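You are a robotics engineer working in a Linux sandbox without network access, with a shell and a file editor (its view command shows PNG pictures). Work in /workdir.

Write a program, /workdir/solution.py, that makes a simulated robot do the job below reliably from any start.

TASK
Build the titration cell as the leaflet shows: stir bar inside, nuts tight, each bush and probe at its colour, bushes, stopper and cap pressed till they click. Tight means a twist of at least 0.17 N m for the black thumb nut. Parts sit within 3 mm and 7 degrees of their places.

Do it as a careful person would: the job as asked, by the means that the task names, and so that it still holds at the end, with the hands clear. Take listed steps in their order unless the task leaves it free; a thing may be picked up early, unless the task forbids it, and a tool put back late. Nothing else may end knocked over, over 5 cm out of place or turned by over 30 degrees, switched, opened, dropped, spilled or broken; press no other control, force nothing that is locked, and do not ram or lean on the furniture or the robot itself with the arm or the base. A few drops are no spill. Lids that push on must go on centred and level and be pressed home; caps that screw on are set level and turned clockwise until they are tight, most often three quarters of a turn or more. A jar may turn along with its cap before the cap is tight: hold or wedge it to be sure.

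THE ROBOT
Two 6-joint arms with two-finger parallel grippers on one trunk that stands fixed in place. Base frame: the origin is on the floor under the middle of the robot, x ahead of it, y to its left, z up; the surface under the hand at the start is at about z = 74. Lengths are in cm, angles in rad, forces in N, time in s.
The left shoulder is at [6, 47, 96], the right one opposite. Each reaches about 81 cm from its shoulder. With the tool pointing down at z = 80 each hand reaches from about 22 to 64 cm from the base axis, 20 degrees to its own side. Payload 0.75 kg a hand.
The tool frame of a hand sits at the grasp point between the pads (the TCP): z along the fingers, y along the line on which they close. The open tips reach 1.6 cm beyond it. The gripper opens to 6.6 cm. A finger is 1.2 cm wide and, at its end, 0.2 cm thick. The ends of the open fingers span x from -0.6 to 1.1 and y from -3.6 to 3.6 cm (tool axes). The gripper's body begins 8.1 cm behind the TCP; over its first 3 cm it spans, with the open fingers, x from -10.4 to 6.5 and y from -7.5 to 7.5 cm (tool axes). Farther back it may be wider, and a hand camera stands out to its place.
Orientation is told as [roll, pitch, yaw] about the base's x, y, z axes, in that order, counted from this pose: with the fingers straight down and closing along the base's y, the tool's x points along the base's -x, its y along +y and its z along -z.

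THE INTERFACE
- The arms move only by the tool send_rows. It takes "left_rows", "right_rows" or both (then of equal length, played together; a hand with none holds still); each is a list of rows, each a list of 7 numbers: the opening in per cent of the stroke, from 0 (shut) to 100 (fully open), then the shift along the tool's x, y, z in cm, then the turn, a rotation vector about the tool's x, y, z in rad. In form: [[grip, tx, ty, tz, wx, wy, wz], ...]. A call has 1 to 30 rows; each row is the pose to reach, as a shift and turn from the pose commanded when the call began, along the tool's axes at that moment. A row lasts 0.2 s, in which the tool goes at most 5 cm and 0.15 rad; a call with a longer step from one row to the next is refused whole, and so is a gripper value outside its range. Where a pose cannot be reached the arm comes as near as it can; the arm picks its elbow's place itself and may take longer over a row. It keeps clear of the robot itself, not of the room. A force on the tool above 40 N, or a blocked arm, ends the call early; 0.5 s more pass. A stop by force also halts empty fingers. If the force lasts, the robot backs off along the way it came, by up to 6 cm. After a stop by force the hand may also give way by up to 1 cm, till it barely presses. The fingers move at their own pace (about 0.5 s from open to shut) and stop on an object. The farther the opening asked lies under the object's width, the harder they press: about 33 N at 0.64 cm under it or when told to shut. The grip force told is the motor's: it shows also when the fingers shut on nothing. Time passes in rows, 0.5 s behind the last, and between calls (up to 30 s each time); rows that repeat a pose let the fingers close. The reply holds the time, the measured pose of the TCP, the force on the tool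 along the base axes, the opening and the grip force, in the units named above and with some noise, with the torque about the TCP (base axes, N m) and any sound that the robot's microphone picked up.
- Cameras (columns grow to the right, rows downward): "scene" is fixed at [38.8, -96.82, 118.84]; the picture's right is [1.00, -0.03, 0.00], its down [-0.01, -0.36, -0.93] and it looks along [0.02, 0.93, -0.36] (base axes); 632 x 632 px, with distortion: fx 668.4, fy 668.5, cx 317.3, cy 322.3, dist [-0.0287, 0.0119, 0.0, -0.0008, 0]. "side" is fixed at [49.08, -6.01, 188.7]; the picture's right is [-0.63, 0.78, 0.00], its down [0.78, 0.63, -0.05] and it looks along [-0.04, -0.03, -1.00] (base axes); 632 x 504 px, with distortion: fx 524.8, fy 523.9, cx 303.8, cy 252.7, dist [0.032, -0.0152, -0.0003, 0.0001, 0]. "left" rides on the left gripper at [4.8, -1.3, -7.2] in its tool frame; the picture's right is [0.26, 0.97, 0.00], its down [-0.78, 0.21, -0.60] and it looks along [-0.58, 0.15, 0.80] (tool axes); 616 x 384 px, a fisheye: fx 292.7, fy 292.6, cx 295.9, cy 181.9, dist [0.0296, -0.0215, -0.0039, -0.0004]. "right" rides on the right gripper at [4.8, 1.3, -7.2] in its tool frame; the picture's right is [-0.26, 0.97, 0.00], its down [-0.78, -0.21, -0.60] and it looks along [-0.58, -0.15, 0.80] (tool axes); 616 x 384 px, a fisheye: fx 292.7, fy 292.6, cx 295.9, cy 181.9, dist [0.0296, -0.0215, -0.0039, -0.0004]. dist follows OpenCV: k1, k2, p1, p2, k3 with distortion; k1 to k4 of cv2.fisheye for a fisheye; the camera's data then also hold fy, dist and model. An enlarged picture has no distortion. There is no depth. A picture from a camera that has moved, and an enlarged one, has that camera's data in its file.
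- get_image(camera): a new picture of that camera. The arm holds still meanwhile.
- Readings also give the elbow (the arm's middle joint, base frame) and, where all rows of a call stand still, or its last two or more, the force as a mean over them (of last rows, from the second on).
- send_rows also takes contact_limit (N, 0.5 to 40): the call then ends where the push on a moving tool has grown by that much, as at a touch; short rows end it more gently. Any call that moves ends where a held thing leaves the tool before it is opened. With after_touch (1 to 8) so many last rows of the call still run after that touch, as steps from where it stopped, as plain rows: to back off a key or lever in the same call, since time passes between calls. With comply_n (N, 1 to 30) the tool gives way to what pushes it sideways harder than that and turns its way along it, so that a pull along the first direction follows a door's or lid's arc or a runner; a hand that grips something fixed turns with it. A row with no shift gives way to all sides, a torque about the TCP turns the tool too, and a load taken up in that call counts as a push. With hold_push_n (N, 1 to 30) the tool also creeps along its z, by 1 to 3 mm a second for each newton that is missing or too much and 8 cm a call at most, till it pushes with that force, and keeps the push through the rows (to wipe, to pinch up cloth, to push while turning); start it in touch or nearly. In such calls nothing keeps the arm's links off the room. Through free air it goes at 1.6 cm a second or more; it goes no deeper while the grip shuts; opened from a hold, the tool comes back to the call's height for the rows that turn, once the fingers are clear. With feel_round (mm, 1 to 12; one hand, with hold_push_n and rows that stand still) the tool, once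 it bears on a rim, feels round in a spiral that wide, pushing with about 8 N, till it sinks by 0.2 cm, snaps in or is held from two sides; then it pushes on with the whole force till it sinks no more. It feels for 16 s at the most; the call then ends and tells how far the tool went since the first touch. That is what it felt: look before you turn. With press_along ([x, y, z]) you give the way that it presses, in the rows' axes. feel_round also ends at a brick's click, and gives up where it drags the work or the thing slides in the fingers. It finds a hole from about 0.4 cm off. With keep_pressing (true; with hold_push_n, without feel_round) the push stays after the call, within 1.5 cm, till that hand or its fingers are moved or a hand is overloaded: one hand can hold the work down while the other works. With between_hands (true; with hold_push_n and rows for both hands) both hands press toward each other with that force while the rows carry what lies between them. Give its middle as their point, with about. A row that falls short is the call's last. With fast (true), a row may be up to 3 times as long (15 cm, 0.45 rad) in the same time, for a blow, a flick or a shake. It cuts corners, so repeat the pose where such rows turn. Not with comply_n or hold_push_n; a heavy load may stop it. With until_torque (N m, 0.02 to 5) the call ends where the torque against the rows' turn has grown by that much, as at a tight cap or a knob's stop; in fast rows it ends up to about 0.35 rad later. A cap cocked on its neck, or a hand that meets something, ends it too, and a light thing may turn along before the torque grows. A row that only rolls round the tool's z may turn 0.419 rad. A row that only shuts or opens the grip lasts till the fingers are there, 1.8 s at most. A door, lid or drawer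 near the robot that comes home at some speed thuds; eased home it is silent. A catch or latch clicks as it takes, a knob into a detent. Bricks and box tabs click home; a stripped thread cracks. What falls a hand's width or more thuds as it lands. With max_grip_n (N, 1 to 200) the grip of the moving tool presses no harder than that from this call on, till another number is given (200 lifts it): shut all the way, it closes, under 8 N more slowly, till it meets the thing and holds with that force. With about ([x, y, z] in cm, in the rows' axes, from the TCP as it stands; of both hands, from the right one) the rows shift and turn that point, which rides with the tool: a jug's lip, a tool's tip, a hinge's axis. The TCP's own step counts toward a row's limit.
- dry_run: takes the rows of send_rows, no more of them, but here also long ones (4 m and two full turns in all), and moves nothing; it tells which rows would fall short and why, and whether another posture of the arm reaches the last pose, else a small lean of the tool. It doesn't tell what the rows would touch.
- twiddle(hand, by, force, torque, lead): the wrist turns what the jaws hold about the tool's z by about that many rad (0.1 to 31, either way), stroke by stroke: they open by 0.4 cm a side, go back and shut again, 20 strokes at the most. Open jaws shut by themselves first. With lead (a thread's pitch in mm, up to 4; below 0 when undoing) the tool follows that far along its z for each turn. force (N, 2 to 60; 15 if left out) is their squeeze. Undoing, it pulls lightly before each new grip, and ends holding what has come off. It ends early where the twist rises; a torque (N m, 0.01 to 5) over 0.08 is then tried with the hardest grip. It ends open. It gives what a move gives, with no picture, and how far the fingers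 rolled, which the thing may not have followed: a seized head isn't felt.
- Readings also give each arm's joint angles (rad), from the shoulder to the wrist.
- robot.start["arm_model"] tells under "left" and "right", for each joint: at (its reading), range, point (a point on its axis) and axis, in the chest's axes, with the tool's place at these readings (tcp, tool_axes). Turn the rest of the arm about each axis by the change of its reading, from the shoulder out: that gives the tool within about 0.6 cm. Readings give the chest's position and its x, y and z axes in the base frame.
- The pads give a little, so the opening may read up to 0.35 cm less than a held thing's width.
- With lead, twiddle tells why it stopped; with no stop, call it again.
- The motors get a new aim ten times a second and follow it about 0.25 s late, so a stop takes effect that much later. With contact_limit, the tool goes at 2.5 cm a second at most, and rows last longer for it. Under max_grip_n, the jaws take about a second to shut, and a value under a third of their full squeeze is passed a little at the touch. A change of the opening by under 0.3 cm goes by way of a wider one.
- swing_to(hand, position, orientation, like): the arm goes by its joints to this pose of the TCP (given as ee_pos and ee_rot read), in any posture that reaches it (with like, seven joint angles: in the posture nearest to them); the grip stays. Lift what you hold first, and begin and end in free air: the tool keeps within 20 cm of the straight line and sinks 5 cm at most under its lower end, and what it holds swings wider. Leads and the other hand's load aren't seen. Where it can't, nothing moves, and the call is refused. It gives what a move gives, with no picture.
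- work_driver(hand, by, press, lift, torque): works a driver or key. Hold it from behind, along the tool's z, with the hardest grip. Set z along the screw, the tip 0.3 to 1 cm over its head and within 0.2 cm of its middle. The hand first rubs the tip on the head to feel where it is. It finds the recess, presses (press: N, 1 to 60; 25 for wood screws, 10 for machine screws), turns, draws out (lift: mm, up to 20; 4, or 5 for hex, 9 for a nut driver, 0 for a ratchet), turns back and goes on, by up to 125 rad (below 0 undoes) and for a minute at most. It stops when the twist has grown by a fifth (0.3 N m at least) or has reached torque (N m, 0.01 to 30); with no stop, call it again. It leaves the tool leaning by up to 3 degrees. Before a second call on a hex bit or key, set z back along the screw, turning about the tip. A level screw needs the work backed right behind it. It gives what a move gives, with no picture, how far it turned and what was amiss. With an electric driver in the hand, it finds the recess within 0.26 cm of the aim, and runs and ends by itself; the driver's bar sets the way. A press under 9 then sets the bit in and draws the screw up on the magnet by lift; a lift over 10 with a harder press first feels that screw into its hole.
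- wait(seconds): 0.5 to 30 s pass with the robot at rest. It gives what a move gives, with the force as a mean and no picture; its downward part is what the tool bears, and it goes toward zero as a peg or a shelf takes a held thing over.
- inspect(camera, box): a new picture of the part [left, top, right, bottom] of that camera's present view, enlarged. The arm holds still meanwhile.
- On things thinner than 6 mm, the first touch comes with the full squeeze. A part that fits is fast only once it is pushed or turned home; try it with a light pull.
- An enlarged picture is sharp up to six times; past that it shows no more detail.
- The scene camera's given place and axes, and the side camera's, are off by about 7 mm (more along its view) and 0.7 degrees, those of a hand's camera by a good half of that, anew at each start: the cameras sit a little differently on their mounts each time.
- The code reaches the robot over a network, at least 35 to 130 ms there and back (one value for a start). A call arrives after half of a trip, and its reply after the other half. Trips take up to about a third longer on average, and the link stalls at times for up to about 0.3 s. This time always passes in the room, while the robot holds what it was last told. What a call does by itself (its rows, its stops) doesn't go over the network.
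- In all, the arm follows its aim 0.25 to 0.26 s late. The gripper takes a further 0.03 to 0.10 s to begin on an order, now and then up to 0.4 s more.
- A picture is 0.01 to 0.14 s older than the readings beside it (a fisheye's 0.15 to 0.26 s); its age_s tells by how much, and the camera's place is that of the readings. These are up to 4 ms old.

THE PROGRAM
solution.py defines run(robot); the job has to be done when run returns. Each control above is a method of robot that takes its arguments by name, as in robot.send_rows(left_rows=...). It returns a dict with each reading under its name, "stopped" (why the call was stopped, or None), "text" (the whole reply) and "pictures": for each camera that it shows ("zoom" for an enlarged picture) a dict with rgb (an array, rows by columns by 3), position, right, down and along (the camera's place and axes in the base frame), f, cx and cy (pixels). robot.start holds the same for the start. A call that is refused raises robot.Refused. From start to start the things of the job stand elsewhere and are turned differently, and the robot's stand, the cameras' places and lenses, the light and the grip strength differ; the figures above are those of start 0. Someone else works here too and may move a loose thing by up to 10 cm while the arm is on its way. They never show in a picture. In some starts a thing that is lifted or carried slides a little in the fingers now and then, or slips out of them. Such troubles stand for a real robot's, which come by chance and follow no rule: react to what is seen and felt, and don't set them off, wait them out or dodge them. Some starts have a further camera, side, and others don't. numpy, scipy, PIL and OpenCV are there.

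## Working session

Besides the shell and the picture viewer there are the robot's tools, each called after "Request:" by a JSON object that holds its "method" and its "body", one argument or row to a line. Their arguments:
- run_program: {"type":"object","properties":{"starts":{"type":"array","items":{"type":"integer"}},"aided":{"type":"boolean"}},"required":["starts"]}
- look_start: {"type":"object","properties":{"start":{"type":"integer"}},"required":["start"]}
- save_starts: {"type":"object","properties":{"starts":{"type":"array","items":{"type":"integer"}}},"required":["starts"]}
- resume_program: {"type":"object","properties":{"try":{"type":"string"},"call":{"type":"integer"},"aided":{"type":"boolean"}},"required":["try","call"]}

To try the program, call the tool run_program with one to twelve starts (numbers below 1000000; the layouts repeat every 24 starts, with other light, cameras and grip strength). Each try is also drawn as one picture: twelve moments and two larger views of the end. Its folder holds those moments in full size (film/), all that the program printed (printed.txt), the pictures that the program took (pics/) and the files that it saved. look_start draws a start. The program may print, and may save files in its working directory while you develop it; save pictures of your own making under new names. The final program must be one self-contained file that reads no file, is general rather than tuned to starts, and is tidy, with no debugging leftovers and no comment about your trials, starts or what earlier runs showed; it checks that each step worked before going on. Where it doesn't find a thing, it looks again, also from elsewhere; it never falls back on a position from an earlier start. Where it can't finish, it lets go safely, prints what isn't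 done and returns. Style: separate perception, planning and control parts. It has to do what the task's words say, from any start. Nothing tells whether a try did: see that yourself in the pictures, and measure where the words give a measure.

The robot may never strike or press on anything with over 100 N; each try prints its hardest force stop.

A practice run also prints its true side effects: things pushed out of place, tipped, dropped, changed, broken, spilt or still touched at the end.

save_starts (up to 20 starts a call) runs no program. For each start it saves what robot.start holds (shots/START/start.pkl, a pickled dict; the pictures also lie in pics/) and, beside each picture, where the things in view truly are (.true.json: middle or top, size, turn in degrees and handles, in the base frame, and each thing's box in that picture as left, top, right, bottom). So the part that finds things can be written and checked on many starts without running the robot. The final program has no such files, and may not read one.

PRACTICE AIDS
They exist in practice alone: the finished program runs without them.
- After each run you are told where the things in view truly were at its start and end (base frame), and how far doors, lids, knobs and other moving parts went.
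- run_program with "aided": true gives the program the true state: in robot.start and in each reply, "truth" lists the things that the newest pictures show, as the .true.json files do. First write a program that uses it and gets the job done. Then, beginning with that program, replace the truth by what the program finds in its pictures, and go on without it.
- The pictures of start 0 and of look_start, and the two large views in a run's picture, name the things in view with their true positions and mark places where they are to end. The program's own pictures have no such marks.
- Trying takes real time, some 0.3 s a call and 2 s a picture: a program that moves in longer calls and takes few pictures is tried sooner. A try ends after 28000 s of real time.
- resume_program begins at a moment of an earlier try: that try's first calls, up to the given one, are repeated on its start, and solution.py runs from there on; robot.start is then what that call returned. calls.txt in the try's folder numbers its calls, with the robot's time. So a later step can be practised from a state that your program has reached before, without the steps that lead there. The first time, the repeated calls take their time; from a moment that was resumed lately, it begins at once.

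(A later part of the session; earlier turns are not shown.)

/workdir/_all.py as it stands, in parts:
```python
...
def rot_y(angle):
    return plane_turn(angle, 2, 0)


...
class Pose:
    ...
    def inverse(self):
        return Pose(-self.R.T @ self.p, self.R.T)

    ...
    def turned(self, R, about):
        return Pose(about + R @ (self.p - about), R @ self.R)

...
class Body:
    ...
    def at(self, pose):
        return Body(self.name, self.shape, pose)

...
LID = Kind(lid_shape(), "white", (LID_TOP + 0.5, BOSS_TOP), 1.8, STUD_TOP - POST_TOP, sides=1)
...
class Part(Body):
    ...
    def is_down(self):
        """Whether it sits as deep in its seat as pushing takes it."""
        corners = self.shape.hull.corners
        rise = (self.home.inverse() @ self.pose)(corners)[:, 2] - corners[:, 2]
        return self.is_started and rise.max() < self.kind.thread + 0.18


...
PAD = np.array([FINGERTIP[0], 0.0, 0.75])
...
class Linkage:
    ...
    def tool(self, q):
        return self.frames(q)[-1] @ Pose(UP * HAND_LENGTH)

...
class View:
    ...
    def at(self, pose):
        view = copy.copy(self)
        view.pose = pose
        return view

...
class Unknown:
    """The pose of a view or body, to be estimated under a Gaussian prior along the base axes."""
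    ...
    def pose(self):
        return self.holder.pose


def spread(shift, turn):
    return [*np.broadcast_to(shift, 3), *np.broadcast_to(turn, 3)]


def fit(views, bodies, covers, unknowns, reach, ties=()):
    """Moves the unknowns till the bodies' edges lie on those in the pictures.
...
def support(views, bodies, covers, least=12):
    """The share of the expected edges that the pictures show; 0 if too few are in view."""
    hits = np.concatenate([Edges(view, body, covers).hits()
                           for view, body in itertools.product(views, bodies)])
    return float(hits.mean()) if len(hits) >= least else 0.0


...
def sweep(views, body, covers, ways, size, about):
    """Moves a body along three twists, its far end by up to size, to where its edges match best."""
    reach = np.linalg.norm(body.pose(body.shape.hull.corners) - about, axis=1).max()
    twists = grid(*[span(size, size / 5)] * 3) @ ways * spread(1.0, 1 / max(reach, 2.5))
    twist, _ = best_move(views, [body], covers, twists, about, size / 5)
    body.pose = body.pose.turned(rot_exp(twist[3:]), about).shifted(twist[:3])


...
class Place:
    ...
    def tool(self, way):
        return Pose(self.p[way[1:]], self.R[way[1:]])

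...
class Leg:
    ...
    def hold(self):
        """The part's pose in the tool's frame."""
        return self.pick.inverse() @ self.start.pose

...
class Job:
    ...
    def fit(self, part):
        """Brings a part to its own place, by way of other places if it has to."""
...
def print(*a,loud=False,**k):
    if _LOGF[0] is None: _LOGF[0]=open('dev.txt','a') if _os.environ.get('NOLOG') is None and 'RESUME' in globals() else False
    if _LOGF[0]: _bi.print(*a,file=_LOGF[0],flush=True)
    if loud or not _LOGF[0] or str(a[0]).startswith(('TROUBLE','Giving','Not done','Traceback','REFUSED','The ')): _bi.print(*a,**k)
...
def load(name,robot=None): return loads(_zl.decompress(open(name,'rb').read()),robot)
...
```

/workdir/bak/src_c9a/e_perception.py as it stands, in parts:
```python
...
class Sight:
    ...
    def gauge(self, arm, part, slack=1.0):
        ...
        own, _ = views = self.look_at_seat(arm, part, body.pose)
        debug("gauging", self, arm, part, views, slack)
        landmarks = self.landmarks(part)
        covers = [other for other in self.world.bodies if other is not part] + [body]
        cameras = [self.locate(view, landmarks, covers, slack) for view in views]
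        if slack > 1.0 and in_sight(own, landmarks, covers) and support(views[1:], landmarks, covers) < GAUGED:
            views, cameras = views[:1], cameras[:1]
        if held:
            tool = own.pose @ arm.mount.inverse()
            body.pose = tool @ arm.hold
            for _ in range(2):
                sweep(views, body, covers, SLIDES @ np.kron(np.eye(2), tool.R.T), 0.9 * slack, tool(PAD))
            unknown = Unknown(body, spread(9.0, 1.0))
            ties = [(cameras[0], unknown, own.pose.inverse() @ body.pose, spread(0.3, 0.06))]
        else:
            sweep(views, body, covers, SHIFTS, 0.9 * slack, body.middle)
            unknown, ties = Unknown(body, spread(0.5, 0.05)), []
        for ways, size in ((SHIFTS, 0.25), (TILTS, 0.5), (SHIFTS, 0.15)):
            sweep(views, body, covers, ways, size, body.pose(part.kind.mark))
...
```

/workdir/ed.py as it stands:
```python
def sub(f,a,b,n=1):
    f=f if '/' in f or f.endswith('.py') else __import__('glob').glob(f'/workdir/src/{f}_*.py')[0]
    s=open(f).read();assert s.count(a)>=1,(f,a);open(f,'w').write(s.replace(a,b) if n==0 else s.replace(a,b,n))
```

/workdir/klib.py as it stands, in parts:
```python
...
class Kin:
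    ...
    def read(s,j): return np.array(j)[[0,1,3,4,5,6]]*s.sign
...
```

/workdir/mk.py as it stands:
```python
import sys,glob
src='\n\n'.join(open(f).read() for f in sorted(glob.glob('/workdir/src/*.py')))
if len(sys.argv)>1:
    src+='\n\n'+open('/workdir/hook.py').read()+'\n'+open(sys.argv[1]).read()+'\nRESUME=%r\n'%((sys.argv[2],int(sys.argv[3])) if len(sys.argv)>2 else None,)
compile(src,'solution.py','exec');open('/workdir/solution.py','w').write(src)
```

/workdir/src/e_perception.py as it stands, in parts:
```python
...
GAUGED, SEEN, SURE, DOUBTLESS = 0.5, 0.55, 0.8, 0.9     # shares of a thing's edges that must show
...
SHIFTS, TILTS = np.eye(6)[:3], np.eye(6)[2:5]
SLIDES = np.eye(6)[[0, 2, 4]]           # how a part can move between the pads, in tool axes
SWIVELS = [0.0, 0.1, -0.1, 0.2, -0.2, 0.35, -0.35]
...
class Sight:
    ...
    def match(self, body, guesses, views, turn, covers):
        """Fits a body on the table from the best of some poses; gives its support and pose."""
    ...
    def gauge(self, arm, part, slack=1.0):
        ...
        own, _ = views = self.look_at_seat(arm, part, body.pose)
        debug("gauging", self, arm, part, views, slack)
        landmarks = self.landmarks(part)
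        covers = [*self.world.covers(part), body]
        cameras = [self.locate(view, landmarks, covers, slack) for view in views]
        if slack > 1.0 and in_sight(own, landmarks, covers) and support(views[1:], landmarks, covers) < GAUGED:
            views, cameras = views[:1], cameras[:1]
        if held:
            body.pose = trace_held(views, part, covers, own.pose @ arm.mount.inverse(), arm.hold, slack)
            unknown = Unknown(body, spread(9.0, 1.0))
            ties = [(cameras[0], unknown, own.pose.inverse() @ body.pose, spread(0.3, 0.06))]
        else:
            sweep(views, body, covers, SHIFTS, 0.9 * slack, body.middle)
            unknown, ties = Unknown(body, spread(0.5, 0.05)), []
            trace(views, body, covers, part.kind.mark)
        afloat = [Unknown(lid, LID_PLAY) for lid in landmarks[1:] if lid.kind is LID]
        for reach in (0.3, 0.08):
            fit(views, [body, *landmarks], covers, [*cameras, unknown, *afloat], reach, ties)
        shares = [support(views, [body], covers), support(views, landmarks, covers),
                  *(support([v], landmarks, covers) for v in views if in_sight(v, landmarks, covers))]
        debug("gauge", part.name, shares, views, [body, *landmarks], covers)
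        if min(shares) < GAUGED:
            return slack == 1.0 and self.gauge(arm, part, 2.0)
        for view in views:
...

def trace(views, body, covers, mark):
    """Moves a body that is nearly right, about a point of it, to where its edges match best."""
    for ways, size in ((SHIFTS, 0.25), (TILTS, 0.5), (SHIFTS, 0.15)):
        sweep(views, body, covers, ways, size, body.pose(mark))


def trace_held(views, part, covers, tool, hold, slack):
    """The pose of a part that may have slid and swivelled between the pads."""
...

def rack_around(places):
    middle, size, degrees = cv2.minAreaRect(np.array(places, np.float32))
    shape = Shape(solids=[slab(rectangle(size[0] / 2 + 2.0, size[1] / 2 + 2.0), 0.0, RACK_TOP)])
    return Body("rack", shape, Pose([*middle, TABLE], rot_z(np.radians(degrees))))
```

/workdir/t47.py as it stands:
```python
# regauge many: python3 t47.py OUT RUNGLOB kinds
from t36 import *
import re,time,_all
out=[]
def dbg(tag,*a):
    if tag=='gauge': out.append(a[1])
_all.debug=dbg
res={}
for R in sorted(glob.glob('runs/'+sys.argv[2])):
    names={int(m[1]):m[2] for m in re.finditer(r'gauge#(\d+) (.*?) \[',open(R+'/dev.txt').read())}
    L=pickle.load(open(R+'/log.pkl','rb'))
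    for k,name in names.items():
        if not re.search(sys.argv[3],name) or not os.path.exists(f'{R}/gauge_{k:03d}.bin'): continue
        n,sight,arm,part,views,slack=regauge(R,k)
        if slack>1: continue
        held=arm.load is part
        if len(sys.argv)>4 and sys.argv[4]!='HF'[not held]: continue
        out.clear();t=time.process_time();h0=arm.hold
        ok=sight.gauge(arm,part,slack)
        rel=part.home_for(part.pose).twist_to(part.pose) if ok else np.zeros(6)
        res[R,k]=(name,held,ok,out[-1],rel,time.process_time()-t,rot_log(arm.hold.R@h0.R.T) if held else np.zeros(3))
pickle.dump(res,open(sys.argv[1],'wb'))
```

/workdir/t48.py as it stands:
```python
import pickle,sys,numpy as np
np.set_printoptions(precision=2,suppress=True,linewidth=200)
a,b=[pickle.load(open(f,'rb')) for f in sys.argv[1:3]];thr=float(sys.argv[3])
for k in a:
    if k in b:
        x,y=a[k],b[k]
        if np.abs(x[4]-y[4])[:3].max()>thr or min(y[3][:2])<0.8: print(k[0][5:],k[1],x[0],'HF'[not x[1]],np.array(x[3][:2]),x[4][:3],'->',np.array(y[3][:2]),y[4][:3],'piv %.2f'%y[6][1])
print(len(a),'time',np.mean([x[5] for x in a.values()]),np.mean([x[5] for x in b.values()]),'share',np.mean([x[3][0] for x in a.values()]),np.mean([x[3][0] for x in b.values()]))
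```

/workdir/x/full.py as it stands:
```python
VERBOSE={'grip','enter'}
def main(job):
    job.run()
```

```bash
cd /workdir; export OMP_NUM_THREADS=1; python3 t48.py /tmp/g_old.pkl /tmp/g_new.pkl 0.05 | cut -c1-170
```

```text
030_start0 13 left thumb nut F [0.74 0.99] [-0.03 -0.    0.6 ] -> [0.74 0.99] [-0.03 -0.    0.6 ] piv 0.00
030_start0 14 left thumb nut F [0.76 0.97] [ 0.   -0.02 -0.03] -> [0.76 0.97] [ 0.   -0.03 -0.03] piv 0.00
030_start0 18 orange bush H [0.77 0.88] [-0.29  0.16  1.88] -> [0.77 0.88] [-0.29  0.16  1.88] piv 0.01
030_start0 24 green bush H [0.73 0.95] [-0.13 -0.19  2.08] -> [0.73 0.95] [-0.12 -0.19  2.09] piv -0.00
030_start0 27 yellow bush H [0.78 0.94] [-0.16  0.07  2.17] -> [0.76 0.94] [-0.16  0.05  2.17] piv 0.00
030_start0 33 stopper H [0.77 0.89] [-0.12  0.17  2.46] -> [0.78 0.89] [-0.12  0.17  2.46] piv -0.00
030_start2 20 orange bush H [0.79 0.97] [-0.04 -0.12  2.17] -> [0.79 0.97] [-0.04 -0.12  2.17] piv -0.00
030_start2 24 blue bush H [0.79 0.94] [-0.12 -0.28  1.92] -> [0.78 0.94] [-0.11 -0.28  1.92] piv -0.00
030_start2 27 green bush H [0.69 0.96] [-0.12 -0.19  1.88] -> [0.71 0.96] [-0.12 -0.18  1.88] piv -0.00
030_start2 33 red bush H [0.8  0.94] [-0.02 -0.15  2.15] -> [0.78 0.94] [-0.03 -0.15  2.14] piv 0.00
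030_start3 20 orange bush H [0.78 0.95] [0.09 0.06 2.09] -> [0.78 0.95] [0.09 0.06 2.09] piv -0.00
030_start3 26 green bush H [0.69 0.96] [-0.06 -0.12  2.2 ] -> [0.71 0.96] [-0.06 -0.13  2.2 ] piv -0.00
030_start3 38 orange probe H [0.78 0.88] [-0.07  0.    4.15] -> [0.78 0.88] [-0.07  0.    4.15] piv -0.03
030_start3 44 green probe H [0.8  0.85] [-0.2  -0.07  7.39] -> [0.79 0.85] [-0.2  -0.07  7.39] piv -0.00
030_start4 5 lid F [0.99 0.79] [ 0.05 -0.03  0.01] -> [0.99 0.79] [ 0.05 -0.03  0.01] piv 0.00
030_start4 14 right thumb nut F [0.07 0.95] [0. 0. 0.] -> [0.06 0.95] [0. 0. 0.] piv 0.00
030_start4 16 right thumb nut F [0.06 0.95] [0. 0. 0.] -> [0.06 0.95] [0. 0. 0.] piv 0.00
030_start4 18 right thumb nut F [0.06 0.96] [0. 0. 0.] -> [0.06 0.96] [0. 0. 0.] piv 0.00
030_start4 20 right thumb nut F [0.05 0.96] [0. 0. 0.] -> [0.06 0.96] [0. 0. 0.] piv 0.00
030_start4 22 right thumb nut F [0.05 0.95] [0. 0. 0.] -> [0.06 0.95] [0. 0. 0.] piv 0.00
030_start4 24 right thumb nut F [0.05 0.95] [0. 0. 0.] -> [0.05 0.95] [0. 0. 0.] piv 0.00
030_start4 26 right thumb nut F [0.05 0.95] [0. 0. 0.] -> [0.05 0.95] [0. 0. 0.] piv 0.00
030_start4 28 right thumb nut F [0.05 0.96] [0. 0. 0.] -> [0.05 0.96] [0. 0. 0.] piv 0.00
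030_start4 30 right thumb nut F [0.06 0.95] [0. 0. 0.] -> [0.06 0.95] [0. 0. 0.] piv 0.00
030_start5 5 lid F [1.   0.63] [-0.07  0.17  0.22] -> [1.   0.79] [-0.12 -0.15  0.1 ] piv 0.00
030_start5 6 lid F [0.99 0.57] [-0.    0.12  0.27] -> [0.99 0.77] [-0.05 -0.14  0.1 ] piv 0.00
030_start5 7 lid F [0.99 0.63] [-0.07  0.28  0.3 ] -> [0.99 0.78] [-0.12  0.01  0.1 ] piv 0.00
030_start5 8 lid F [0.99 0.58] [0.   0.22 0.3 ] -> [0.99 0.78] [-0.06 -0.05  0.1 ] piv 0.00
030_start5 9 lid F [0.99 0.59] [0.06 0.22 0.29] -> [0.99 0.79] [ 0.02 -0.06  0.11] piv 0.00
030_start5 10 lid F [0.99 0.55] [-0.05  0.17  0.27] -> [0.99 0.79] [-0.09 -0.12  0.1 ] piv 0.00
030_start5 11 lid F [1.   0.66] [-0.09  0.18  0.29] -> [0.99 0.78] [-0.14 -0.08  0.1 ] piv 0.00
030_start5 12 lid F [0.99 0.59] [-0.03  0.27  0.29] -> [0.99 0.79] [-0.08 -0.    0.11] piv 0.00
030_start5 13 lid F [0.99 0.59] [-0.03  0.25  0.27] -> [0.99 0.79] [-0.06 -0.06  0.11] piv 0.00
030_start5 14 lid F [0.99 0.55] [-0.01  0.24  0.26] -> [0.99 0.76] [-0.06 -0.06  0.1 ] piv 0.00
030_start5 15 lid F [0.99 0.6 ] [0.04 0.21 0.28] -> [0.99 0.78] [-0.02 -0.05  0.11] piv 0.00
030_start5 16 lid F [1.   0.57] [0.05 0.15 0.29] -> [1.   0.79] [-0.01 -0.11  0.11] piv 0.00
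030_start5 17 lid F [1.  0.6] [0.01 0.12 0.29] -> [1.   0.78] [-0.04 -0.15  0.11] piv 0.00
030_start5 18 lid F [1.   0.79] [-0.03 -0.14  0.11] -> [1.   0.78] [-0.03 -0.14  0.11] piv 0.00
030_start5 20 lid F [0.99 0.6 ] [0.03 0.19 0.28] -> [0.99 0.78] [-0.02 -0.09  0.11] piv 0.00
030_start5 21 lid F [0.99 0.55] [-0.1   0.17  0.27] -> [0.99 0.79] [-0.14 -0.12  0.1 ] piv 0.00
030_start5 22 lid F [0.99 0.61] [-0.04  0.18  0.27] -> [0.99 0.78] [-0.09 -0.09  0.1 ] piv 0.00
030_start5 23 lid F [0.99 0.59] [-0.02  0.15  0.27] -> [0.99 0.78] [-0.06 -0.15  0.1 ] piv 0.00
030_start5 24 lid F [1.   0.55] [-0.02  0.16  0.27] -> [1.   0.79] [-0.07 -0.15  0.11] piv 0.00
030_start5 25 lid F [1.   0.58] [-0.    0.15  0.27] -> [0.99 0.76] [-0.04 -0.15  0.11] piv 0.00
030_start5 26 lid F [0.99 0.54] [0.   0.17 0.26] -> [1.   0.77] [-0.04 -0.13  0.11] piv 0.00
030_start5 42 orange bush H [0.79 0.95] [-0.01  0.06  2.04] -> [0.79 0.95] [-0.01  0.06  2.04] piv -0.01
030_start5 61 orange probe F [0.92 0.88] [-0.01 -0.02 -0.01] -> [0.75 0.88] [ 0.    0.01 -0.74] piv 0.00
180 time 2.314473905944446 2.5395755341555546 share 0.8663614831326604 0.8653480467544473
```

```bash
cd /workdir; export OMP_NUM_THREADS=1; python3 - <<'E'
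import sys,re;sys.path.insert(0,'/workdir')
from ed import sub
sub('e','''            sweep(views, body, covers, SHIFTS, 0.9 * slack, body.middle)
            unknown, ties = Unknown(body, spread(0.5, 0.05)), []
            trace(views, body, covers, part.kind.mark)
''','''            body.pose = trace(views, part, covers, free_guesses(views, part, covers, slack))
            unknown, ties = Unknown(body, spread(0.5, 0.05)), []
''')
sub('e','''            body.pose = trace_held(views, part, covers, own.pose @ arm.mount.inverse(), arm.hold, slack)
''','''            tool = own.pose @ arm.mount.inverse()
            body.pose = trace(views, part, covers, held_guesses(views, part, covers, tool, arm.hold, slack))
''')
s=open('/workdir/src/e_perception.py').read()
a=s.index('def trace(views');b=s.index('def rack_around')
s=s[:a]+'''def trace(views, part, covers, guesses):
    """The pose in which a part's edges match best, near one of some guesses."""
    found = []
    for guess in guesses:
        body = part.at(guess)
        for ways, size in ((SHIFTS, 0.25), (TILTS, 0.5), (SHIFTS, 0.15)):
            sweep(views, body, covers, ways, size, body.pose(part.kind.mark))
        fit(views, [body], covers, [Unknown(body, spread(0.3, 0.06))], 0.2)
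        found.append((support(views, [body], covers), body.pose))
        if found[-1][0] > DOUBTLESS:
            break
    return max(found, key=lambda match: match[0])[1]


def free_guesses(views, part, covers, slack):
    """Rough poses of a part that has been let go of."""
    body = part.at(part.pose)
    yield body.pose
    sweep(views, body, covers, SHIFTS, 0.9 * slack, body.middle)
    yield body.pose


def held_guesses(views, part, covers, tool, hold, slack):
    """Rough poses of a part that may have slid and swivelled between the pads."""
    for swivel in SWIVELS:
        body = part.at(tool @ hold.turned(rot_y(swivel), PAD))
        for _ in range(2):
            sweep(views, body, covers, SLIDES @ np.kron(np.eye(2), tool.R.T), 0.9 * slack, tool(PAD))
        yield body.pose


'''+s[b:]
open('/workdir/src/e_perception.py','w').write(s)
sub('b','''        return self.is_started and rise.max() < self.kind.thread + 0.18''','''        return self.is_started and rise.max() < self.kind.thread + (0.35 if self.kind is LID else 0.18)''')
E
timeout 560 python3 t47.py /tmp/g_new2.pkl '030_start[0-5]' '.' F >/dev/null &
cd /workdir; export OMP_NUM_THREADS=1; sleep 4; timeout 560 python3 t47.py /tmp/g_new3.pkl '030_start1*' '.' F >/dev/null; wait; python3 t48.py /tmp/g_old.pkl /tmp/g_new2.pkl 0.04 | grep -v "start5 .* lid\|start4 .* right th" | cut -c1-170; python3 - <<'E'
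import pickle,numpy as np
for f in ('/tmp/g_new2.pkl','/tmp/g_new3.pkl'):
    for k,v in pickle.load(open(f,'rb')).items():
        if v[2] and 'nut' not in v[0] and (np.abs(v[4][:3]).max()>0.08 or v[3][0]<0.8) and not ('start5' in k[0] and 'lid' in v[0]): print(k,v[0],np.round(v[3],2),v[4].round(2))
E
```

```text
030_start0 13 left thumb nut F [0.74 0.99] [-0.03 -0.    0.6 ] -> [0.74 0.99] [-0.03 -0.    0.6 ] piv 0.00
030_start0 14 left thumb nut F [0.76 0.97] [ 0.   -0.02 -0.03] -> [0.76 0.97] [ 0.   -0.03 -0.03] piv 0.00
030_start2 46 green probe F [0.97 0.89] [ 0.07  0.05 -0.  ] -> [0.99 0.89] [ 0.    0.01 -0.  ] piv 0.00
030_start4 5 lid F [0.99 0.79] [ 0.05 -0.03  0.01] -> [0.99 0.79] [ 0.05 -0.03  0.01] piv 0.00
180 time 2.314473905944446 1.8788193603333327 share 0.8663614831326604 0.8644588823489384
('runs/030_start0', 49) red probe [0.89 0.89 0.9  0.87] [ 0.11  0.02  0.05  0.01 -0.01 -0.02]
('runs/030_start3', 42) blue probe [0.86 0.83 0.79 0.84] [ 0.09  0.07  0.04 -0.   -0.01 -0.  ]
('runs/030_start3', 48) yellow probe [0.96 0.86 0.83 0.87] [ 0.04  0.09 -0.01  0.01 -0.01  0.  ]
('runs/030_start5', 77) cap [0.96 0.82 0.78 0.85] [-0.05  0.04  0.12 -0.    0.01 -0.  ]
('runs/030_start5', 78) cap [0.96 0.82 0.79 0.84] [-0.01 -0.    0.12 -0.    0.01 -0.  ]
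('runs/030_start5', 79) cap [0.97 0.82 0.81 0.82] [-0.02 -0.01  0.13 -0.    0.01 -0.  ]
('runs/030_start17', 6) lid [0.99 0.83 0.82] [ 0.11 -0.04  0.02  0.   -0.    0.  ]
('runs/030_start17', 42) blue probe [0.94 0.86 0.82 0.88] [ 0.08  0.06  0.01  0.   -0.01  0.  ]
('runs/030_start19', 48) red probe [0.86 0.85 0.84 0.85] [ 0.13 -0.19  0.03 -0.02 -0.01  0.17]
```

```bash
cd /workdir; export OMP_NUM_THREADS=1; cat t49.py; timeout 500 python3 t49.py runs/027_start10/state_0059.bin 2>&1 | tail -8 | cut -c1-200
```

```text
from t42 import *
import _all
job=load(sys.argv[1]);m=Mock(job);job.robot=m;job.link.robot=m
for a in job.arms: a.__dict__.setdefault('is_adrift',False);a.offsets=a.offsets*0
for p in job.world.parts: p.__dict__.setdefault('misses',2)
def gauge(arm,part):
    if arm.load is not part: part.pose=part.home_for(part.pose).raised(part.kind.thread if not part.fitted else 0)
    return True
job.sight.gauge=gauge;job.sight.spot=lambda *a:True
job.find=lambda part:setattr(part,'pose',part.home@BAR.rests['lying'])
_all.snap=lambda *a:print(a[1],m.n)
inst=job.install
def install(p): m.part=p;inst(p)
job.install=install
job.assemble();job.withdraw();print(job.undone,m.n)
  at [0. 0. 0. 0. 0.] True -1
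  at [0. 0. 0. 0. 0.] True -1
  at [ 0.  0.  0. -0.  0.] True -1
  at [0. 0. 0. 0. 0.] True -1
  at [0. 0. 0. 0. 0.] True -1
  at [0. 0. 0. 0. 0.] True -1
cap 1545
{'blue bush': 'was not heard to click', 'orange bush': 'was not heard to click', 'green bush': 'was not heard to click', 'red bush': 'was not heard to click', 'yellow bush': 'was not heard to click', 
```

```bash
cd /workdir; python3 mk.py x/full.py
```

```text
(no output)
```

Request:
{"method": "run_program", "body": {
  "starts": [4,16,18,20,21,22,23,1,5,15],
  "aided": true
}}

```text
start 4: the program ran to its end; ended at 1568 s after 1004 calls; force stops 0; side effects: none; picture: runs/031_start4/film.png
truly, at the start (base frame, cm): long stir bar middle [47.0, 10.5, 74.5], turned 144.0 degrees; cell lid middle [62.3, 26.3, 75.5], turned -16.0 degrees; blue electrode middle [63.1, -29.9, 79.8], turned -60.0 degrees; yellow temperature probe middle [57.5, -30.2, 79.4], turned -60.0 degrees; red dosing tip middle [60.0, -34.6, 79.6], turned -60.0 degrees; green gas frit middle [60.6, -25.6, 79.4], turned -60.0 degrees; orange drying tube middle [65.6, -34.2, 81.3], turned -60.0 degrees; black thumb nut middle [35.9, 22.4, 74.7], turned -21.0 degrees; black thumb nut middle [35.4, 7.2, 74.7], turned 168.0 degrees; blue port bush middle [43.5, 26.5, 75.1], turned 161.0 degrees; yellow port bush middle [47.4, 21.5, 75.1], turned 14.0 degrees; red port bush middle [45.0, -19.6, 75.1], turned -62.0 degrees; green port bush middle [47.9, -33.2, 75.1], turned 172.0 degrees; orange port bush middle [41.3, 0.1, 75.1], turned -48.0 degrees; orange drying tube cap middle [47.1, -37.9, 74.6], turned -101.0 degrees; purple stopper middle [41.5, -27.6, 75.5], turned -155.0 degrees
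truly, at the end (base frame, cm): long stir bar middle [53.9, -4.4, 78.3], turned 42.0 degrees; cell lid middle [53.0, -5.1, 85.5], turned -90.0 degrees; blue electrode middle [56.3, -5.0, 85.2], turned -34.0 degrees; yellow temperature probe middle [54.0, -8.2, 84.8], turned -34.0 degrees; red dosing tip middle [50.4, -6.9, 85.0], turned -31.0 degrees; green gas frit middle [50.4, -3.1, 84.8], turned -29.0 degrees; orange drying tube middle [54.1, -2.0, 86.7], turned -35.0 degrees; black thumb nut middle [54.4, -12.8, 85.7], turned -101.0 degrees; black thumb nut middle [54.4, 2.8, 85.7], turned 15.0 degrees; blue port bush middle [56.3, -5.1, 85.1], turned 115.0 degrees; yellow port bush middle [54.0, -8.2, 85.1], turned -19.0 degrees; red port bush middle [50.4, -7.0, 85.1], turned -76.0 degrees; green port bush middle [50.4, -3.1, 85.1], turned 156.0 degrees; orange port bush middle [54.1, -1.9, 85.1], turned -33.0 degrees; orange drying tube cap middle [54.1, -2.0, 90.3], turned -75.0 degrees; purple stopper middle [53.0, -5.1, 87.1], turned -138.0 degrees
TROUBLE the red bush is not where it was
end 1004 t=1773 00:27:47

start 16: the program ran to its end; ended at 1455 s after 933 calls; force stops 1, the hardest at 43 N; side effects: none; picture: runs/031_start16/film.png
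truly, at the start (base frame, cm): long stir bar middle [38.0, 5.5, 74.5], turned -149.0 degrees; cell lid middle [58.0, 14.5, 75.5], turned -92.0 degrees; blue electrode middle [62.8, -30.6, 79.8], turned -104.0 degrees; yellow temperature probe middle [58.6, -27.0, 79.4], turned -104.0 degrees; red dosing tip middle [57.4, -31.9, 79.6], turned -104.0 degrees; green gas frit middle [64.0, -25.8, 79.4], turned -104.0 degrees; orange drying tube middle [61.6, -35.5, 81.3], turned -104.0 degrees; black thumb nut middle [47.6, 15.1, 74.7], turned 45.0 degrees; black thumb nut middle [33.8, 14.6, 74.7], turned -147.0 degrees; blue port bush middle [42.6, 11.6, 75.1], turned 66.0 degrees; yellow port bush middle [43.8, 20.4, 75.1], turned -169.0 degrees; red port bush middle [48.6, -29.1, 75.1], turned -5.0 degrees; green port bush middle [52.0, -41.1, 75.1], turned -171.0 degrees; orange port bush middle [57.0, 1.4, 75.1], turned 151.0 degrees; orange drying tube cap middle [39.1, -40.5, 74.6], turned 77.0 degrees; purple stopper middle [34.8, -9.4, 75.5], turned 7.0 degrees
truly, at the end (base frame, cm): long stir bar middle [53.5, -9.6, 78.3], turned -142.0 degrees; cell lid middle [53.0, -9.9, 85.5], turned -90.0 degrees; blue electrode middle [56.3, -10.0, 85.2], turned -77.0 degrees; yellow temperature probe middle [54.0, -13.1, 84.8], turned -92.0 degrees; red dosing tip middle [50.3, -11.8, 85.0], turned -73.0 degrees; green gas frit middle [50.3, -8.0, 84.8], turned -86.0 degrees; orange drying tube middle [54.1, -6.8, 86.7], turned -30.0 degrees; black thumb nut middle [54.4, -2.2, 85.7], turned -70.0 degrees; black thumb nut middle [54.4, -17.8, 85.8], turned 114.0 degrees; blue port bush middle [56.3, -9.9, 85.1], turned 34.0 degrees; yellow port bush middle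 [54.0, -13.1, 85.1], turned 142.0 degrees; red port bush middle [50.3, -11.9, 85.1], turned 25.0 degrees; green port bush middle [50.4, -8.0, 85.1], turned -157.0 degrees; orange port bush middle [54.1, -6.8, 85.1], turned -150.0 degrees; orange drying tube cap middle [54.1, -6.8, 90.3], turned 150.0 degrees; purple stopper middle [53.0, -9.9, 87.1], turned 7.0 degrees
REFUSED swing_to it found no way there; nothing moved
REFUSED swing_to it found no way there; nothing moved
REFUSED swing_to it found no way there; nothing moved
REFUSED swing_to it found no way there; nothing moved
TROUBLE stopped in row 4 (left hand): the force on the tool passed its limit at 43 N (the readings are from after the stop); the commanded pose is now the measured one
REFUSED swing_to it found no way there; nothing moved
REFUSED swing_to it found no way there; nothing moved
REFUSED swing_to it found no way there; nothing moved
end 926 t=1698 00:27:45

start 18: the program ran to its end; ended at 354 s after 275 calls; force stops 0; side effects: none; picture: runs/031_start18/film.png
truly, at the start (base frame, cm): long stir bar middle [29.5, -7.5, 74.5], turned -95.0 degrees; cell lid middle [52.7, 19.6, 75.5], turned 17.0 degrees; blue electrode middle [50.5, -37.9, 79.8], turned -109.0 degrees; yellow temperature probe middle [46.6, -33.9, 79.4], turned -109.0 degrees; red dosing tip middle [44.9, -38.7, 79.6], turned -109.0 degrees; green gas frit middle [52.1, -33.2, 79.4], turned -109.0 degrees; orange drying tube middle [48.8, -42.6, 81.3], turned -109.0 degrees; black thumb nut middle [26.0, 13.9, 74.7], turned 165.0 degrees; black thumb nut middle [29.4, 4.8, 74.7], turned 104.0 degrees; blue port bush middle [39.5, 19.6, 75.1], turned 163.0 degrees; yellow port bush middle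 [43.6, 2.9, 75.1], turned 7.0 degrees; red port bush middle [42.8, -23.4, 75.1], turned 98.0 degrees; green port bush middle [30.2, -38.6, 75.1], turned 110.0 degrees; orange port bush middle [29.1, -2.3, 75.1], turned -176.0 degrees; orange drying tube cap middle [28.0, -46.9, 74.6], turned 134.0 degrees; purple stopper middle [30.7, -34.0, 75.5], turned 121.0 degrees
truly, at the end (base frame, cm): long stir bar middle [29.5, -7.5, 74.5], turned -95.0 degrees; cell lid middle [52.7, 19.6, 75.5], turned 17.0 degrees; blue electrode middle [50.5, -37.9, 79.8], turned -109.0 degrees; yellow temperature probe middle [46.6, -33.9, 79.4], turned -109.0 degrees; red dosing tip middle [44.9, -38.7, 79.6], turned -109.0 degrees; green gas frit middle [52.1, -33.2, 79.4], turned -109.0 degrees; orange drying tube middle [48.8, -42.6, 81.3], turned -109.0 degrees; black thumb nut middle [26.0, 13.9, 74.7], turned 165.0 degrees; black thumb nut middle [29.4, 4.8, 74.7], turned 104.0 degrees; blue port bush middle [39.5, 19.6, 75.1], turned 163.0 degrees; yellow port bush middle [43.6, 2.9, 75.1], turned 7.0 degrees; red port bush middle [42.8, -23.4, 75.1], turned 98.0 degrees; green port bush middle [30.2, -38.6, 75.1], turned 110.0 degrees; orange port bush middle [29.1, -2.3, 75.1], turned -176.0 degrees; orange drying tube cap middle [28.0, -46.9, 74.6], turned 134.0 degrees; purple stopper middle [30.7, -34.0, 75.5], turned 121.0 degrees
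TROUBLE the stopper is nowhere to be seen
TROUBLE the stopper is nowhere to be seen
Giving up: the stopper is nowhere to be seen
Not done: the stir bar is not in place
Not done: the lid is not in place
Not done: the left thumb nut is not in place
Not done: the right thumb nut is not in place
Not done: the blue bush is not in place
Not done: the orange bush is not in place
Not done: the green bush is not in place
Not done: the red bush is not in place
Not done: the yellow bush is not in place
Not done: the stopper is not in place
Not done: the blue probe is not in place
Not done: the yellow probe is not in place
Not done: the green probe is not in place
Not done: the red probe is not in place
Not done: the orange probe is not in place
Not done: the cap is not in place
end 275 t=443 00:27:47

start 20: the program ran to its end; ended at 1479 s after 913 calls; force stops 0; side effects: none; picture: runs/031_start20/film.png
truly, at the start (base frame, cm): long stir bar middle [42.2, 1.4, 74.5], turned -66.0 degrees; cell lid middle [61.1, 18.4, 75.5], turned -90.0 degrees; blue electrode middle [57.4, -27.8, 79.8], turned -73.0 degrees; yellow temperature probe middle [51.9, -26.9, 79.4], turned -73.0 degrees; red dosing tip middle [53.4, -31.7, 79.6], turned -73.0 degrees; green gas frit middle [55.9, -23.1, 79.4], turned -73.0 degrees; orange drying tube middle [58.9, -32.6, 81.3], turned -73.0 degrees; black thumb nut middle [38.2, 24.2, 74.7], turned -157.0 degrees; black thumb nut middle [41.2, 16.5, 74.7], turned -132.0 degrees; blue port bush middle [34.2, 11.3, 75.1], turned -148.0 degrees; yellow port bush middle [52.7, 8.1, 75.1], turned 115.0 degrees; red port bush middle [40.1, -9.1, 75.1], turned -75.0 degrees; green port bush middle [44.6, -32.0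, 75.1], turned 34.0 degrees; orange port bush middle [44.3, 9.1, 75.1], turned 135.0 degrees; orange drying tube cap middle [34.6, -27.6, 74.6], turned 13.0 degrees; purple stopper middle [31.9, -19.7, 75.5], turned 26.0 degrees
truly, at the end (base frame, cm): long stir bar middle [53.4, -4.8, 78.3], turned -138.0 degrees; cell lid middle [53.0, -5.1, 85.5], turned -90.0 degrees; blue electrode middle [56.2, -5.1, 85.2], turned -39.0 degrees; yellow temperature probe middle [53.9, -8.2, 84.8], turned -68.0 degrees; red dosing tip middle [50.3, -7.0, 85.0], turned -27.0 degrees; green gas frit middle [50.3, -3.1, 84.8], turned -51.0 degrees; orange drying tube middle [54.0, -2.0, 86.7], turned -66.0 degrees; black thumb nut middle [54.4, -12.8, 85.7], turned 158.0 degrees; black thumb nut middle [54.4, 2.8, 85.7], turned 133.0 degrees; blue port bush middle [56.3, -5.1, 85.1], turned 169.0 degrees; yellow port bush middle [54.0, -8.2, 85.1], turned 100.0 degrees; red port bush middle [50.3, -7.0, 85.1], turned -72.0 degrees; green port bush middle [50.3, -3.2, 85.1], turned 19.0 degrees; orange port bush middle [54.0, -2.0, 85.1], turned 136.0 degrees; orange drying tube cap middle [54.0, -2.0, 90.3], turned 22.0 degrees; purple stopper middle [53.0, -5.1, 87.1], turned -3.0 degrees
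TROUBLE the stir bar is not where it was
REFUSED swing_to it found no way there; nothing moved
REFUSED swing_to it found no way there; nothing moved
REFUSED swing_to it found no way there; nothing moved
REFUSED swing_to it found no way there; nothing moved
REFUSED swing_to it found no way there; nothing moved
end 908 t=1706 00:28:58

start 21: the program ran to its end; ended at 1369 s after 789 calls; force stops 0; side effects: none; picture: runs/031_start21/film.png
truly, at the start (base frame, cm): long stir bar middle [37.2, 15.0, 74.5], turned -174.0 degrees; cell lid middle [56.8, 22.6, 75.5], turned 69.0 degrees; blue electrode middle [54.7, -25.8, 79.8], turned -100.0 degrees; yellow temperature probe middle [50.3, -22.4, 79.4], turned -100.0 degrees; red dosing tip middle [49.3, -27.3, 79.6], turned -100.0 degrees; green gas frit middle [55.6, -20.8, 79.4], turned -100.0 degrees; orange drying tube middle [53.8, -30.7, 81.3], turned -100.0 degrees; black thumb nut middle [34.6, 28.2, 74.7], turned 12.0 degrees; black thumb nut middle [34.2, 21.3, 74.7], turned -50.0 degrees; blue port bush middle [45.5, 26.1, 75.1], turned -146.0 degrees; yellow port bush middle [40.4, 27.5, 75.1], turned 149.0 degrees; red port bush middle [34.7, -9.6, 75.1], turned 123.0 degrees; green port bush middle [30.7, -29.1, 75.1], turned 132.0 degrees; orange port bush middle [42.7, 19.7, 75.1], turned 113.0 degrees; orange drying tube cap middle [39.3, -20.7, 74.6], turned 135.0 degrees; purple stopper middle [34.8, -4.4, 75.5], turned -138.0 degrees
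truly, at the end (base frame, cm): long stir bar middle [48.1, -0.4, 78.3], turned 135.0 degrees; cell lid middle [48.0, -0.1, 85.5], turned -90.0 degrees; blue electrode middle [51.2, -0.1, 85.2], turned -78.0 degrees; yellow temperature probe middle [49.0, -3.2, 84.8], turned -83.0 degrees; red dosing tip middle [45.3, -2.0, 85.0], turned -113.0 degrees; green gas frit middle [45.2, 1.9, 84.8], turned -73.0 degrees; orange drying tube middle [49.0, 3.1, 86.7], turned -50.0 degrees; black thumb nut middle [49.4, 7.8, 85.7], turned -87.0 degrees; black thumb nut middle [49.4, -7.8, 85.8], turned -34.0 degrees; blue port bush middle [51.3, -0.1, 85.1], turned -145.0 degrees; yellow port bush middle [49.0, -3.2, 85.1], turned 133.0 degrees; red port bush middle [45.3, -2.0, 85.1], turned 167.0 degrees; green port bush middle [45.3, 1.9, 85.1], turned -21.0 degrees; orange port bush middle [49.0, 3.1, 85.1], turned 96.0 degrees; orange drying tube cap middle [49.0, 3.1, 90.3], turned 118.0 degrees; purple stopper middle [48.0, -0.1, 87.1], turned -138.0 degrees
TROUBLE the stir bar is not where it was
REFUSED swing_to it found no way there; nothing moved
REFUSED swing_to it found no way there; nothing moved
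end 787 t=1541 00:28:25

start 22: the program ran to its end; ended at 293 s after 202 calls; force stops 0; side effects: none; picture: runs/031_start22/film.png
truly, at the start (base frame, cm): long stir bar middle [35.3, 14.6, 74.5], turned -53.0 degrees; cell lid middle [57.0, 30.9, 75.5], turned -58.0 degrees; blue electrode middle [55.4, -23.8, 79.8], turned -72.0 degrees; yellow temperature probe middle [49.8, -23.0, 79.4], turned -72.0 degrees; red dosing tip middle [51.4, -27.7, 79.6], turned -72.0 degrees; green gas frit middle [53.8, -19.0, 79.4], turned -72.0 degrees; orange drying tube middle [56.9, -28.5, 81.3], turned -72.0 degrees; black thumb nut middle [35.8, 23.9, 74.7], turned 144.0 degrees; black thumb nut middle [31.7, 30.0, 74.7], turned 17.0 degrees; blue port bush middle [30.5, 17.9, 75.1], turned 160.0 degrees; yellow port bush middle [42.9, 24.7, 75.1], turned -61.0 degrees; red port bush middle [42.5, -13.4, 75.1], turned 44.0 degrees; green port bush middle [41.4, -19.8, 75.1], turned 95.0 degrees; orange port bush middle [33.2, 7.1, 75.1], turned -79.0 degrees; orange drying tube cap middle [40.7, -29.0, 74.6], turned -47.0 degrees; purple stopper middle [31.5, -10.8, 75.5], turned 163.0 degrees
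truly, at the end (base frame, cm): long stir bar middle [35.3, 14.6, 74.5], turned -53.0 degrees; cell lid middle [57.0, 30.9, 75.5], turned -58.0 degrees; blue electrode middle [55.4, -23.8, 79.8], turned -72.0 degrees; yellow temperature probe middle [49.8, -23.0, 79.4], turned -72.0 degrees; red dosing tip middle [51.4, -27.7, 79.6], turned -72.0 degrees; green gas frit middle [53.8, -19.0, 79.4], turned -72.0 degrees; orange drying tube middle [56.9, -28.5, 81.3], turned -72.0 degrees; black thumb nut middle [35.8, 23.9, 74.7], turned 144.0 degrees; black thumb nut middle [31.7, 30.0, 74.7], turned 17.0 degrees; blue port bush middle [30.5, 17.9, 75.1], turned 160.0 degrees; yellow port bush middle [42.9, 24.7, 75.1], turned -61.0 degrees; red port bush middle [42.5, -13.4, 75.1], turned 44.0 degrees; green port bush middle [41.4, -19.8, 75.1], turned 95.0 degrees; orange port bush middle [33.2, 7.1, 75.1], turned -79.0 degrees; orange drying tube cap middle [40.7, -29.0, 74.6], turned -47.0 degrees; purple stopper middle [31.5, -10.8, 75.5], turned 163.0 degrees
TROUBLE there is no way to bring the stir bar to its place
TROUBLE the fingers missed the stir bar
TROUBLE the stir bar is not where it was
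TROUBLE the stir bar is not where it was
TROUBLE the stir bar is not where it was
TROUBLE the stir bar is not where it was
TROUBLE the stir bar is not where it was
TROUBLE the stir bar is not where it was
TROUBLE the stir bar is not where it was
TROUBLE there is no way to bring the stir bar to its place
Giving up: there is no way to bring the stir bar to its place
Not done: the stir bar is not in place
Not done: the lid is not in place
Not done: the left thumb nut is not in place
Not done: the right thumb nut is not in place
Not done: the blue bush is not in place
Not done: the orange bush is not in place
Not done: the green bush is not in place
Not done: the red bush is not in place
Not done: the yellow bush is not in place
Not done: the stopper is not in place
Not done: the blue probe is not in place
Not done: the yellow probe is not in place
Not done: the green probe is not in place
Not done: the red probe is not in place
Not done: the orange probe is not in place
Not done: the cap is not in place
end 202 t=382 00:27:47

start 23: the program ran to its end; ended at 1412 s after 844 calls; force stops 0; side effects: none; picture: runs/031_start23/film.png
truly, at the start (base frame, cm): long stir bar middle [28.2, 23.0, 74.5], turned 69.0 degrees; cell lid middle [49.6, 18.9, 75.5], turned 155.0 degrees; blue electrode middle [53.7, -22.6, 79.8], turned -65.0 degrees; yellow temperature probe middle [48.1, -22.5, 79.4], turned -65.0 degrees; red dosing tip middle [50.3, -27.0, 79.6], turned -65.0 degrees; green gas frit middle [51.6, -18.1, 79.4], turned -65.0 degrees; orange drying tube middle [55.9, -27.1, 81.3], turned -65.0 degrees; black thumb nut middle [23.7, 28.9, 74.7], turned 55.0 degrees; black thumb nut middle [34.7, 24.9, 74.7], turned 167.0 degrees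; blue port bush middle [33.0, 33.2, 75.1], turned -131.0 degrees; yellow port bush middle [32.2, 11.1, 75.1], turned -148.0 degrees; red port bush middle [33.1, -7.9, 75.1], turned 128.0 degrees; green port bush middle [36.9, -18.6, 75.1], turned 163.0 degrees; orange port bush middle [26.1, 8.2, 75.1], turned 111.0 degrees; orange drying tube cap middle [25.0, -34.9, 74.6], turned 73.0 degrees; purple stopper middle [31.9, -12.3, 75.5], turned -140.0 degrees
truly, at the end (base frame, cm): long stir bar middle [43.0, 0.1, 78.3], turned -52.0 degrees; cell lid middle [43.0, 0.1, 85.5], turned -90.0 degrees; blue electrode middle [46.3, 0.1, 85.2], turned -45.0 degrees; yellow temperature probe middle [44.0, -3.1, 84.8], turned -50.0 degrees; red dosing tip middle [40.3, -1.8, 85.0], turned -19.0 degrees; green gas frit middle [40.4, 2.0, 84.8], turned -48.0 degrees; orange drying tube middle [44.0, 3.2, 86.7], turned -22.0 degrees; black thumb nut middle [44.4, -7.8, 85.8], turned 130.0 degrees; black thumb nut middle [44.4, 7.8, 85.7], turned 65.0 degrees; blue port bush middle [46.3, 0.1, 85.1], turned -133.0 degrees; yellow port bush middle [44.0, -3.1, 85.1], turned -133.0 degrees; red port bush middle [40.3, -1.9, 85.1], turned 129.0 degrees; green port bush middle [40.3, 2.0, 85.1], turned 135.0 degrees; orange port bush middle [44.0, 3.2, 85.1], turned 53.0 degrees; orange drying tube cap middle [44.0, 3.2, 90.3], turned -7.0 degrees; purple stopper middle [43.0, 0.1, 87.1], turned -126.0 degrees
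TROUBLE the lid is not where it was
REFUSED swing_to it found no way there; nothing moved
REFUSED swing_to it found no way there; nothing moved
REFUSED swing_to it found no way there; nothing moved
REFUSED swing_to it found no way there; nothing moved
REFUSED swing_to it found no way there; nothing moved
REFUSED swing_to it found no way there; nothing moved
REFUSED swing_to it found no way there; nothing moved
REFUSED swing_to it found no way there; nothing moved
REFUSED swing_to it found no way there; nothing moved
REFUSED swing_to it found no way there; nothing moved
end 834 t=1659 00:28:28

start 1: the program ran to its end; ended at 1649 s after 1045 calls; force stops 0; side effects: none; picture: runs/031_start1/film.png
truly, at the start (base frame, cm): long stir bar middle [40.1, 7.7, 74.5], turned -5.0 degrees; cell lid middle [62.0, 27.3, 75.5], turned -108.0 degrees; blue electrode middle [66.1, -21.7, 79.8], turned -65.0 degrees; yellow temperature probe middle [60.5, -21.6, 79.4], turned -65.0 degrees; red dosing tip middle [62.6, -26.1, 79.6], turned -65.0 degrees; green gas frit middle [64.0, -17.2, 79.4], turned -65.0 degrees; orange drying tube middle [68.2, -26.3, 81.3], turned -65.0 degrees; black thumb nut middle [46.0, 22.6, 74.7], turned 32.0 degrees; black thumb nut middle [40.5, 17.8, 74.7], turned -144.0 degrees; blue port bush middle [40.1, 24.0, 75.1], turned 85.0 degrees; yellow port bush middle [47.7, -0.4, 75.1], turned -121.0 degrees; red port bush middle [41.2, -16.4, 75.1], turned 69.0 degrees; green port bush middle [46.1, -32.3, 75.1], turned 150.0 degrees; orange port bush middle [46.3, 12.5, 75.1], turned 7.0 degrees; orange drying tube cap middle [40.2, -33.6, 74.6], turned -70.0 degrees; purple stopper middle [39.8, -7.9, 75.5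], turned -158.0 degrees
truly, at the end (base frame, cm): long stir bar middle [58.5, -5.0, 78.3], turned -144.0 degrees; cell lid middle [58.1, -5.0, 85.5], turned -90.0 degrees; blue electrode middle [61.4, -5.1, 85.2], turned -75.0 degrees; yellow temperature probe middle [59.1, -8.2, 84.8], turned -56.0 degrees; red dosing tip middle [55.5, -7.0, 85.0], turned -66.0 degrees; green gas frit middle [55.4, -3.1, 84.8], turned -51.0 degrees; orange drying tube middle [59.2, -1.9, 86.7], turned -53.0 degrees; black thumb nut middle [59.4, 2.8, 85.7], turned -94.0 degrees; black thumb nut middle [59.4, -12.8, 85.8], turned -166.0 degrees; blue port bush middle [61.4, -5.0, 85.1], turned 70.0 degrees; yellow port bush middle [59.1, -8.2, 85.1], turned -105.0 degrees; red port bush middle [55.4, -7.0, 85.1], turned 99.0 degrees; green port bush middle [55.4, -3.1, 85.1], turned 151.0 degrees; orange port bush middle [59.1, -1.9, 85.1], turned -8.0 degrees; orange drying tube cap middle [59.2, -1.9, 90.3], turned -41.0 degrees; purple stopper middle [58.1, -5.0, 87.1], turned -159.0 degrees
REFUSED swing_to it found no way there; nothing moved
REFUSED swing_to it found no way there; nothing moved
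REFUSED swing_to it found no way there; nothing moved
TROUBLE the right thumb nut is not where it was
REFUSED swing_to it found no way there; nothing moved
REFUSED swing_to it found no way there; nothing moved
end 1040 t=1859 00:28:28

start 5: the program ran to its end; ended at 1528 s after 998 calls; force stops 0; side effects: none; picture: runs/031_start5/film.png
truly, at the start (base frame, cm): long stir bar middle [48.4, 20.7, 74.5], turned -42.0 degrees; cell lid middle [68.1, 23.8, 75.5], turned 7.0 degrees; blue electrode middle [63.1, -26.7, 79.8], turned -65.0 degrees; yellow temperature probe middle [57.5, -26.5, 79.4], turned -65.0 degrees; red dosing tip middle [59.6, -31.1, 79.6], turned -65.0 degrees; green gas frit middle [61.0, -22.2, 79.4], turned -65.0 degrees; orange drying tube middle [65.2, -31.2, 81.3], turned -65.0 degrees; black thumb nut middle [40.3, 23.4, 74.7], turned -102.0 degrees; black thumb nut middle [38.2, 12.8, 74.7], turned -110.0 degrees; blue port bush middle [47.7, 26.0, 75.1], turned -63.0 degrees; yellow port bush middle [55.2, 18.4, 75.1], turned -30.0 degrees; red port bush middle [50.2, -13.8, 75.1], turned -111.0 degrees; green port bush middle [49.4, -36.7, 75.1], turned 104.0 degrees; orange port bush middle [42.2, -1.7, 75.1], turned 16.0 degrees; orange drying tube cap middle [37.2, -18.9, 74.6], turned 158.0 degrees; purple stopper middle [45.9, -6.0, 75.5], turned -53.0 degrees
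truly, at the end (base frame, cm): long stir bar middle [58.4, -0.4, 78.3], turned 138.0 degrees; cell lid middle [57.9, -0.1, 85.5], turned -90.0 degrees; blue electrode middle [61.2, -0.1, 85.2], turned -105.0 degrees; yellow temperature probe middle [58.9, -3.2, 84.8], turned 27.0 degrees; red dosing tip middle [55.3, -1.9, 85.0], turned -59.0 degrees; green gas frit middle [55.2, 1.9, 84.8], turned 16.0 degrees; orange drying tube middle [59.0, 3.1, 86.7], turned -36.0 degrees; black thumb nut middle [59.4, -7.8, 85.7], turned -147.0 degrees; black thumb nut middle [59.4, 7.8, 85.7], turned -142.0 degrees; blue port bush middle [61.2, -0.1, 85.1], turned -51.0 degrees; yellow port bush middle [58.9, -3.2, 85.1], turned -61.0 degrees; red port bush middle [55.3, -2.0, 85.1], turned -81.0 degrees; green port bush middle [55.3, 1.9, 85.1], turned 118.0 degrees; orange port bush middle [59.0, 3.1, 85.1], turned -53.0 degrees; orange drying tube cap middle [59.0, 3.1, 90.3], turned 155.0 degrees; purple stopper middle [57.9, -0.1, 87.1], turned -81.0 degrees
REFUSED swing_to it found no way there; nothing moved
REFUSED swing_to it found no way there; nothing moved
end 996 t=1769 00:28:20

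start 15: the program ran to its end; ended at 1305 s after 807 calls; force stops 0; side effects: none; picture: runs/031_start15/film.png
truly, at the start (base frame, cm): long stir bar middle [29.9, 24.1, 74.5], turned -106.0 degrees; cell lid middle [54.3, 36.6, 75.5], turned 107.0 degrees; blue electrode middle [59.3, -9.1, 79.8], turned -114.0 degrees; yellow temperature probe middle [55.7, -4.8, 79.4], turned -114.0 degrees; red dosing tip middle [53.7, -9.3, 79.6], turned -114.0 degrees; green gas frit middle [61.3, -4.5, 79.4], turned -114.0 degrees; orange drying tube middle [57.3, -13.6, 81.3], turned -114.0 degrees; black thumb nut middle [27.5, 40.2, 74.7], turned 49.0 degrees; black thumb nut middle [29.6, 32.7, 74.7], turned -34.0 degrees; blue port bush middle [50.6, 22.4, 75.1], turned -87.0 degrees; yellow port bush middle [37.8, 28.7, 75.1], turned 76.0 degrees; red port bush middle [46.3, -5.4, 75.1], turned -15.0 degrees; green port bush middle [54.2, -29.7, 75.1], turned 41.0 degrees; orange port bush middle [31.9, 12.3, 75.1], turned 23.0 degrees; orange drying tube cap middle [39.5, -19.8, 74.6], turned 74.0 degrees; purple stopper middle [36.4, -2.6, 75.5], turned -84.0 degrees
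truly, at the end (base frame, cm): long stir bar middle [48.1, 9.8, 78.3], turned 138.0 degrees; cell lid middle [48.0, 10.0, 85.5], turned -89.0 degrees; blue electrode middle [51.3, 10.0, 85.2], turned -67.0 degrees; yellow temperature probe middle [49.1, 6.9, 84.8], turned -115.0 degrees; red dosing tip middle [45.4, 8.0, 85.0], turned -118.0 degrees; green gas frit middle [45.3, 11.9, 84.8], turned -118.0 degrees; orange drying tube middle [48.9, 13.1, 86.7], turned -101.0 degrees; black thumb nut middle [49.4, 17.8, 85.7], turned 75.0 degrees; black thumb nut middle [49.4, 2.2, 85.7], turned 47.0 degrees; blue port bush middle [51.3, 10.0, 85.1], turned -40.0 degrees; yellow port bush middle [49.0, 6.8, 85.1], turned 47.0 degrees; red port bush middle [45.3, 8.0, 85.1], turned 15.0 degrees; green port bush middle [45.3, 11.9, 85.1], turned 72.0 degrees; orange port bush middle [49.0, 13.1, 85.1], turned 23.0 degrees; orange drying tube cap middle [48.9, 13.1, 90.3], turned 106.0 degrees; purple stopper middle [48.0, 10.0, 87.1], turned -67.0 degrees
TROUBLE the left thumb nut is not where it was
REFUSED swing_to it found no way there; nothing moved
REFUSED swing_to it found no way there; nothing moved
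end 805 t=1522 00:28:51
```

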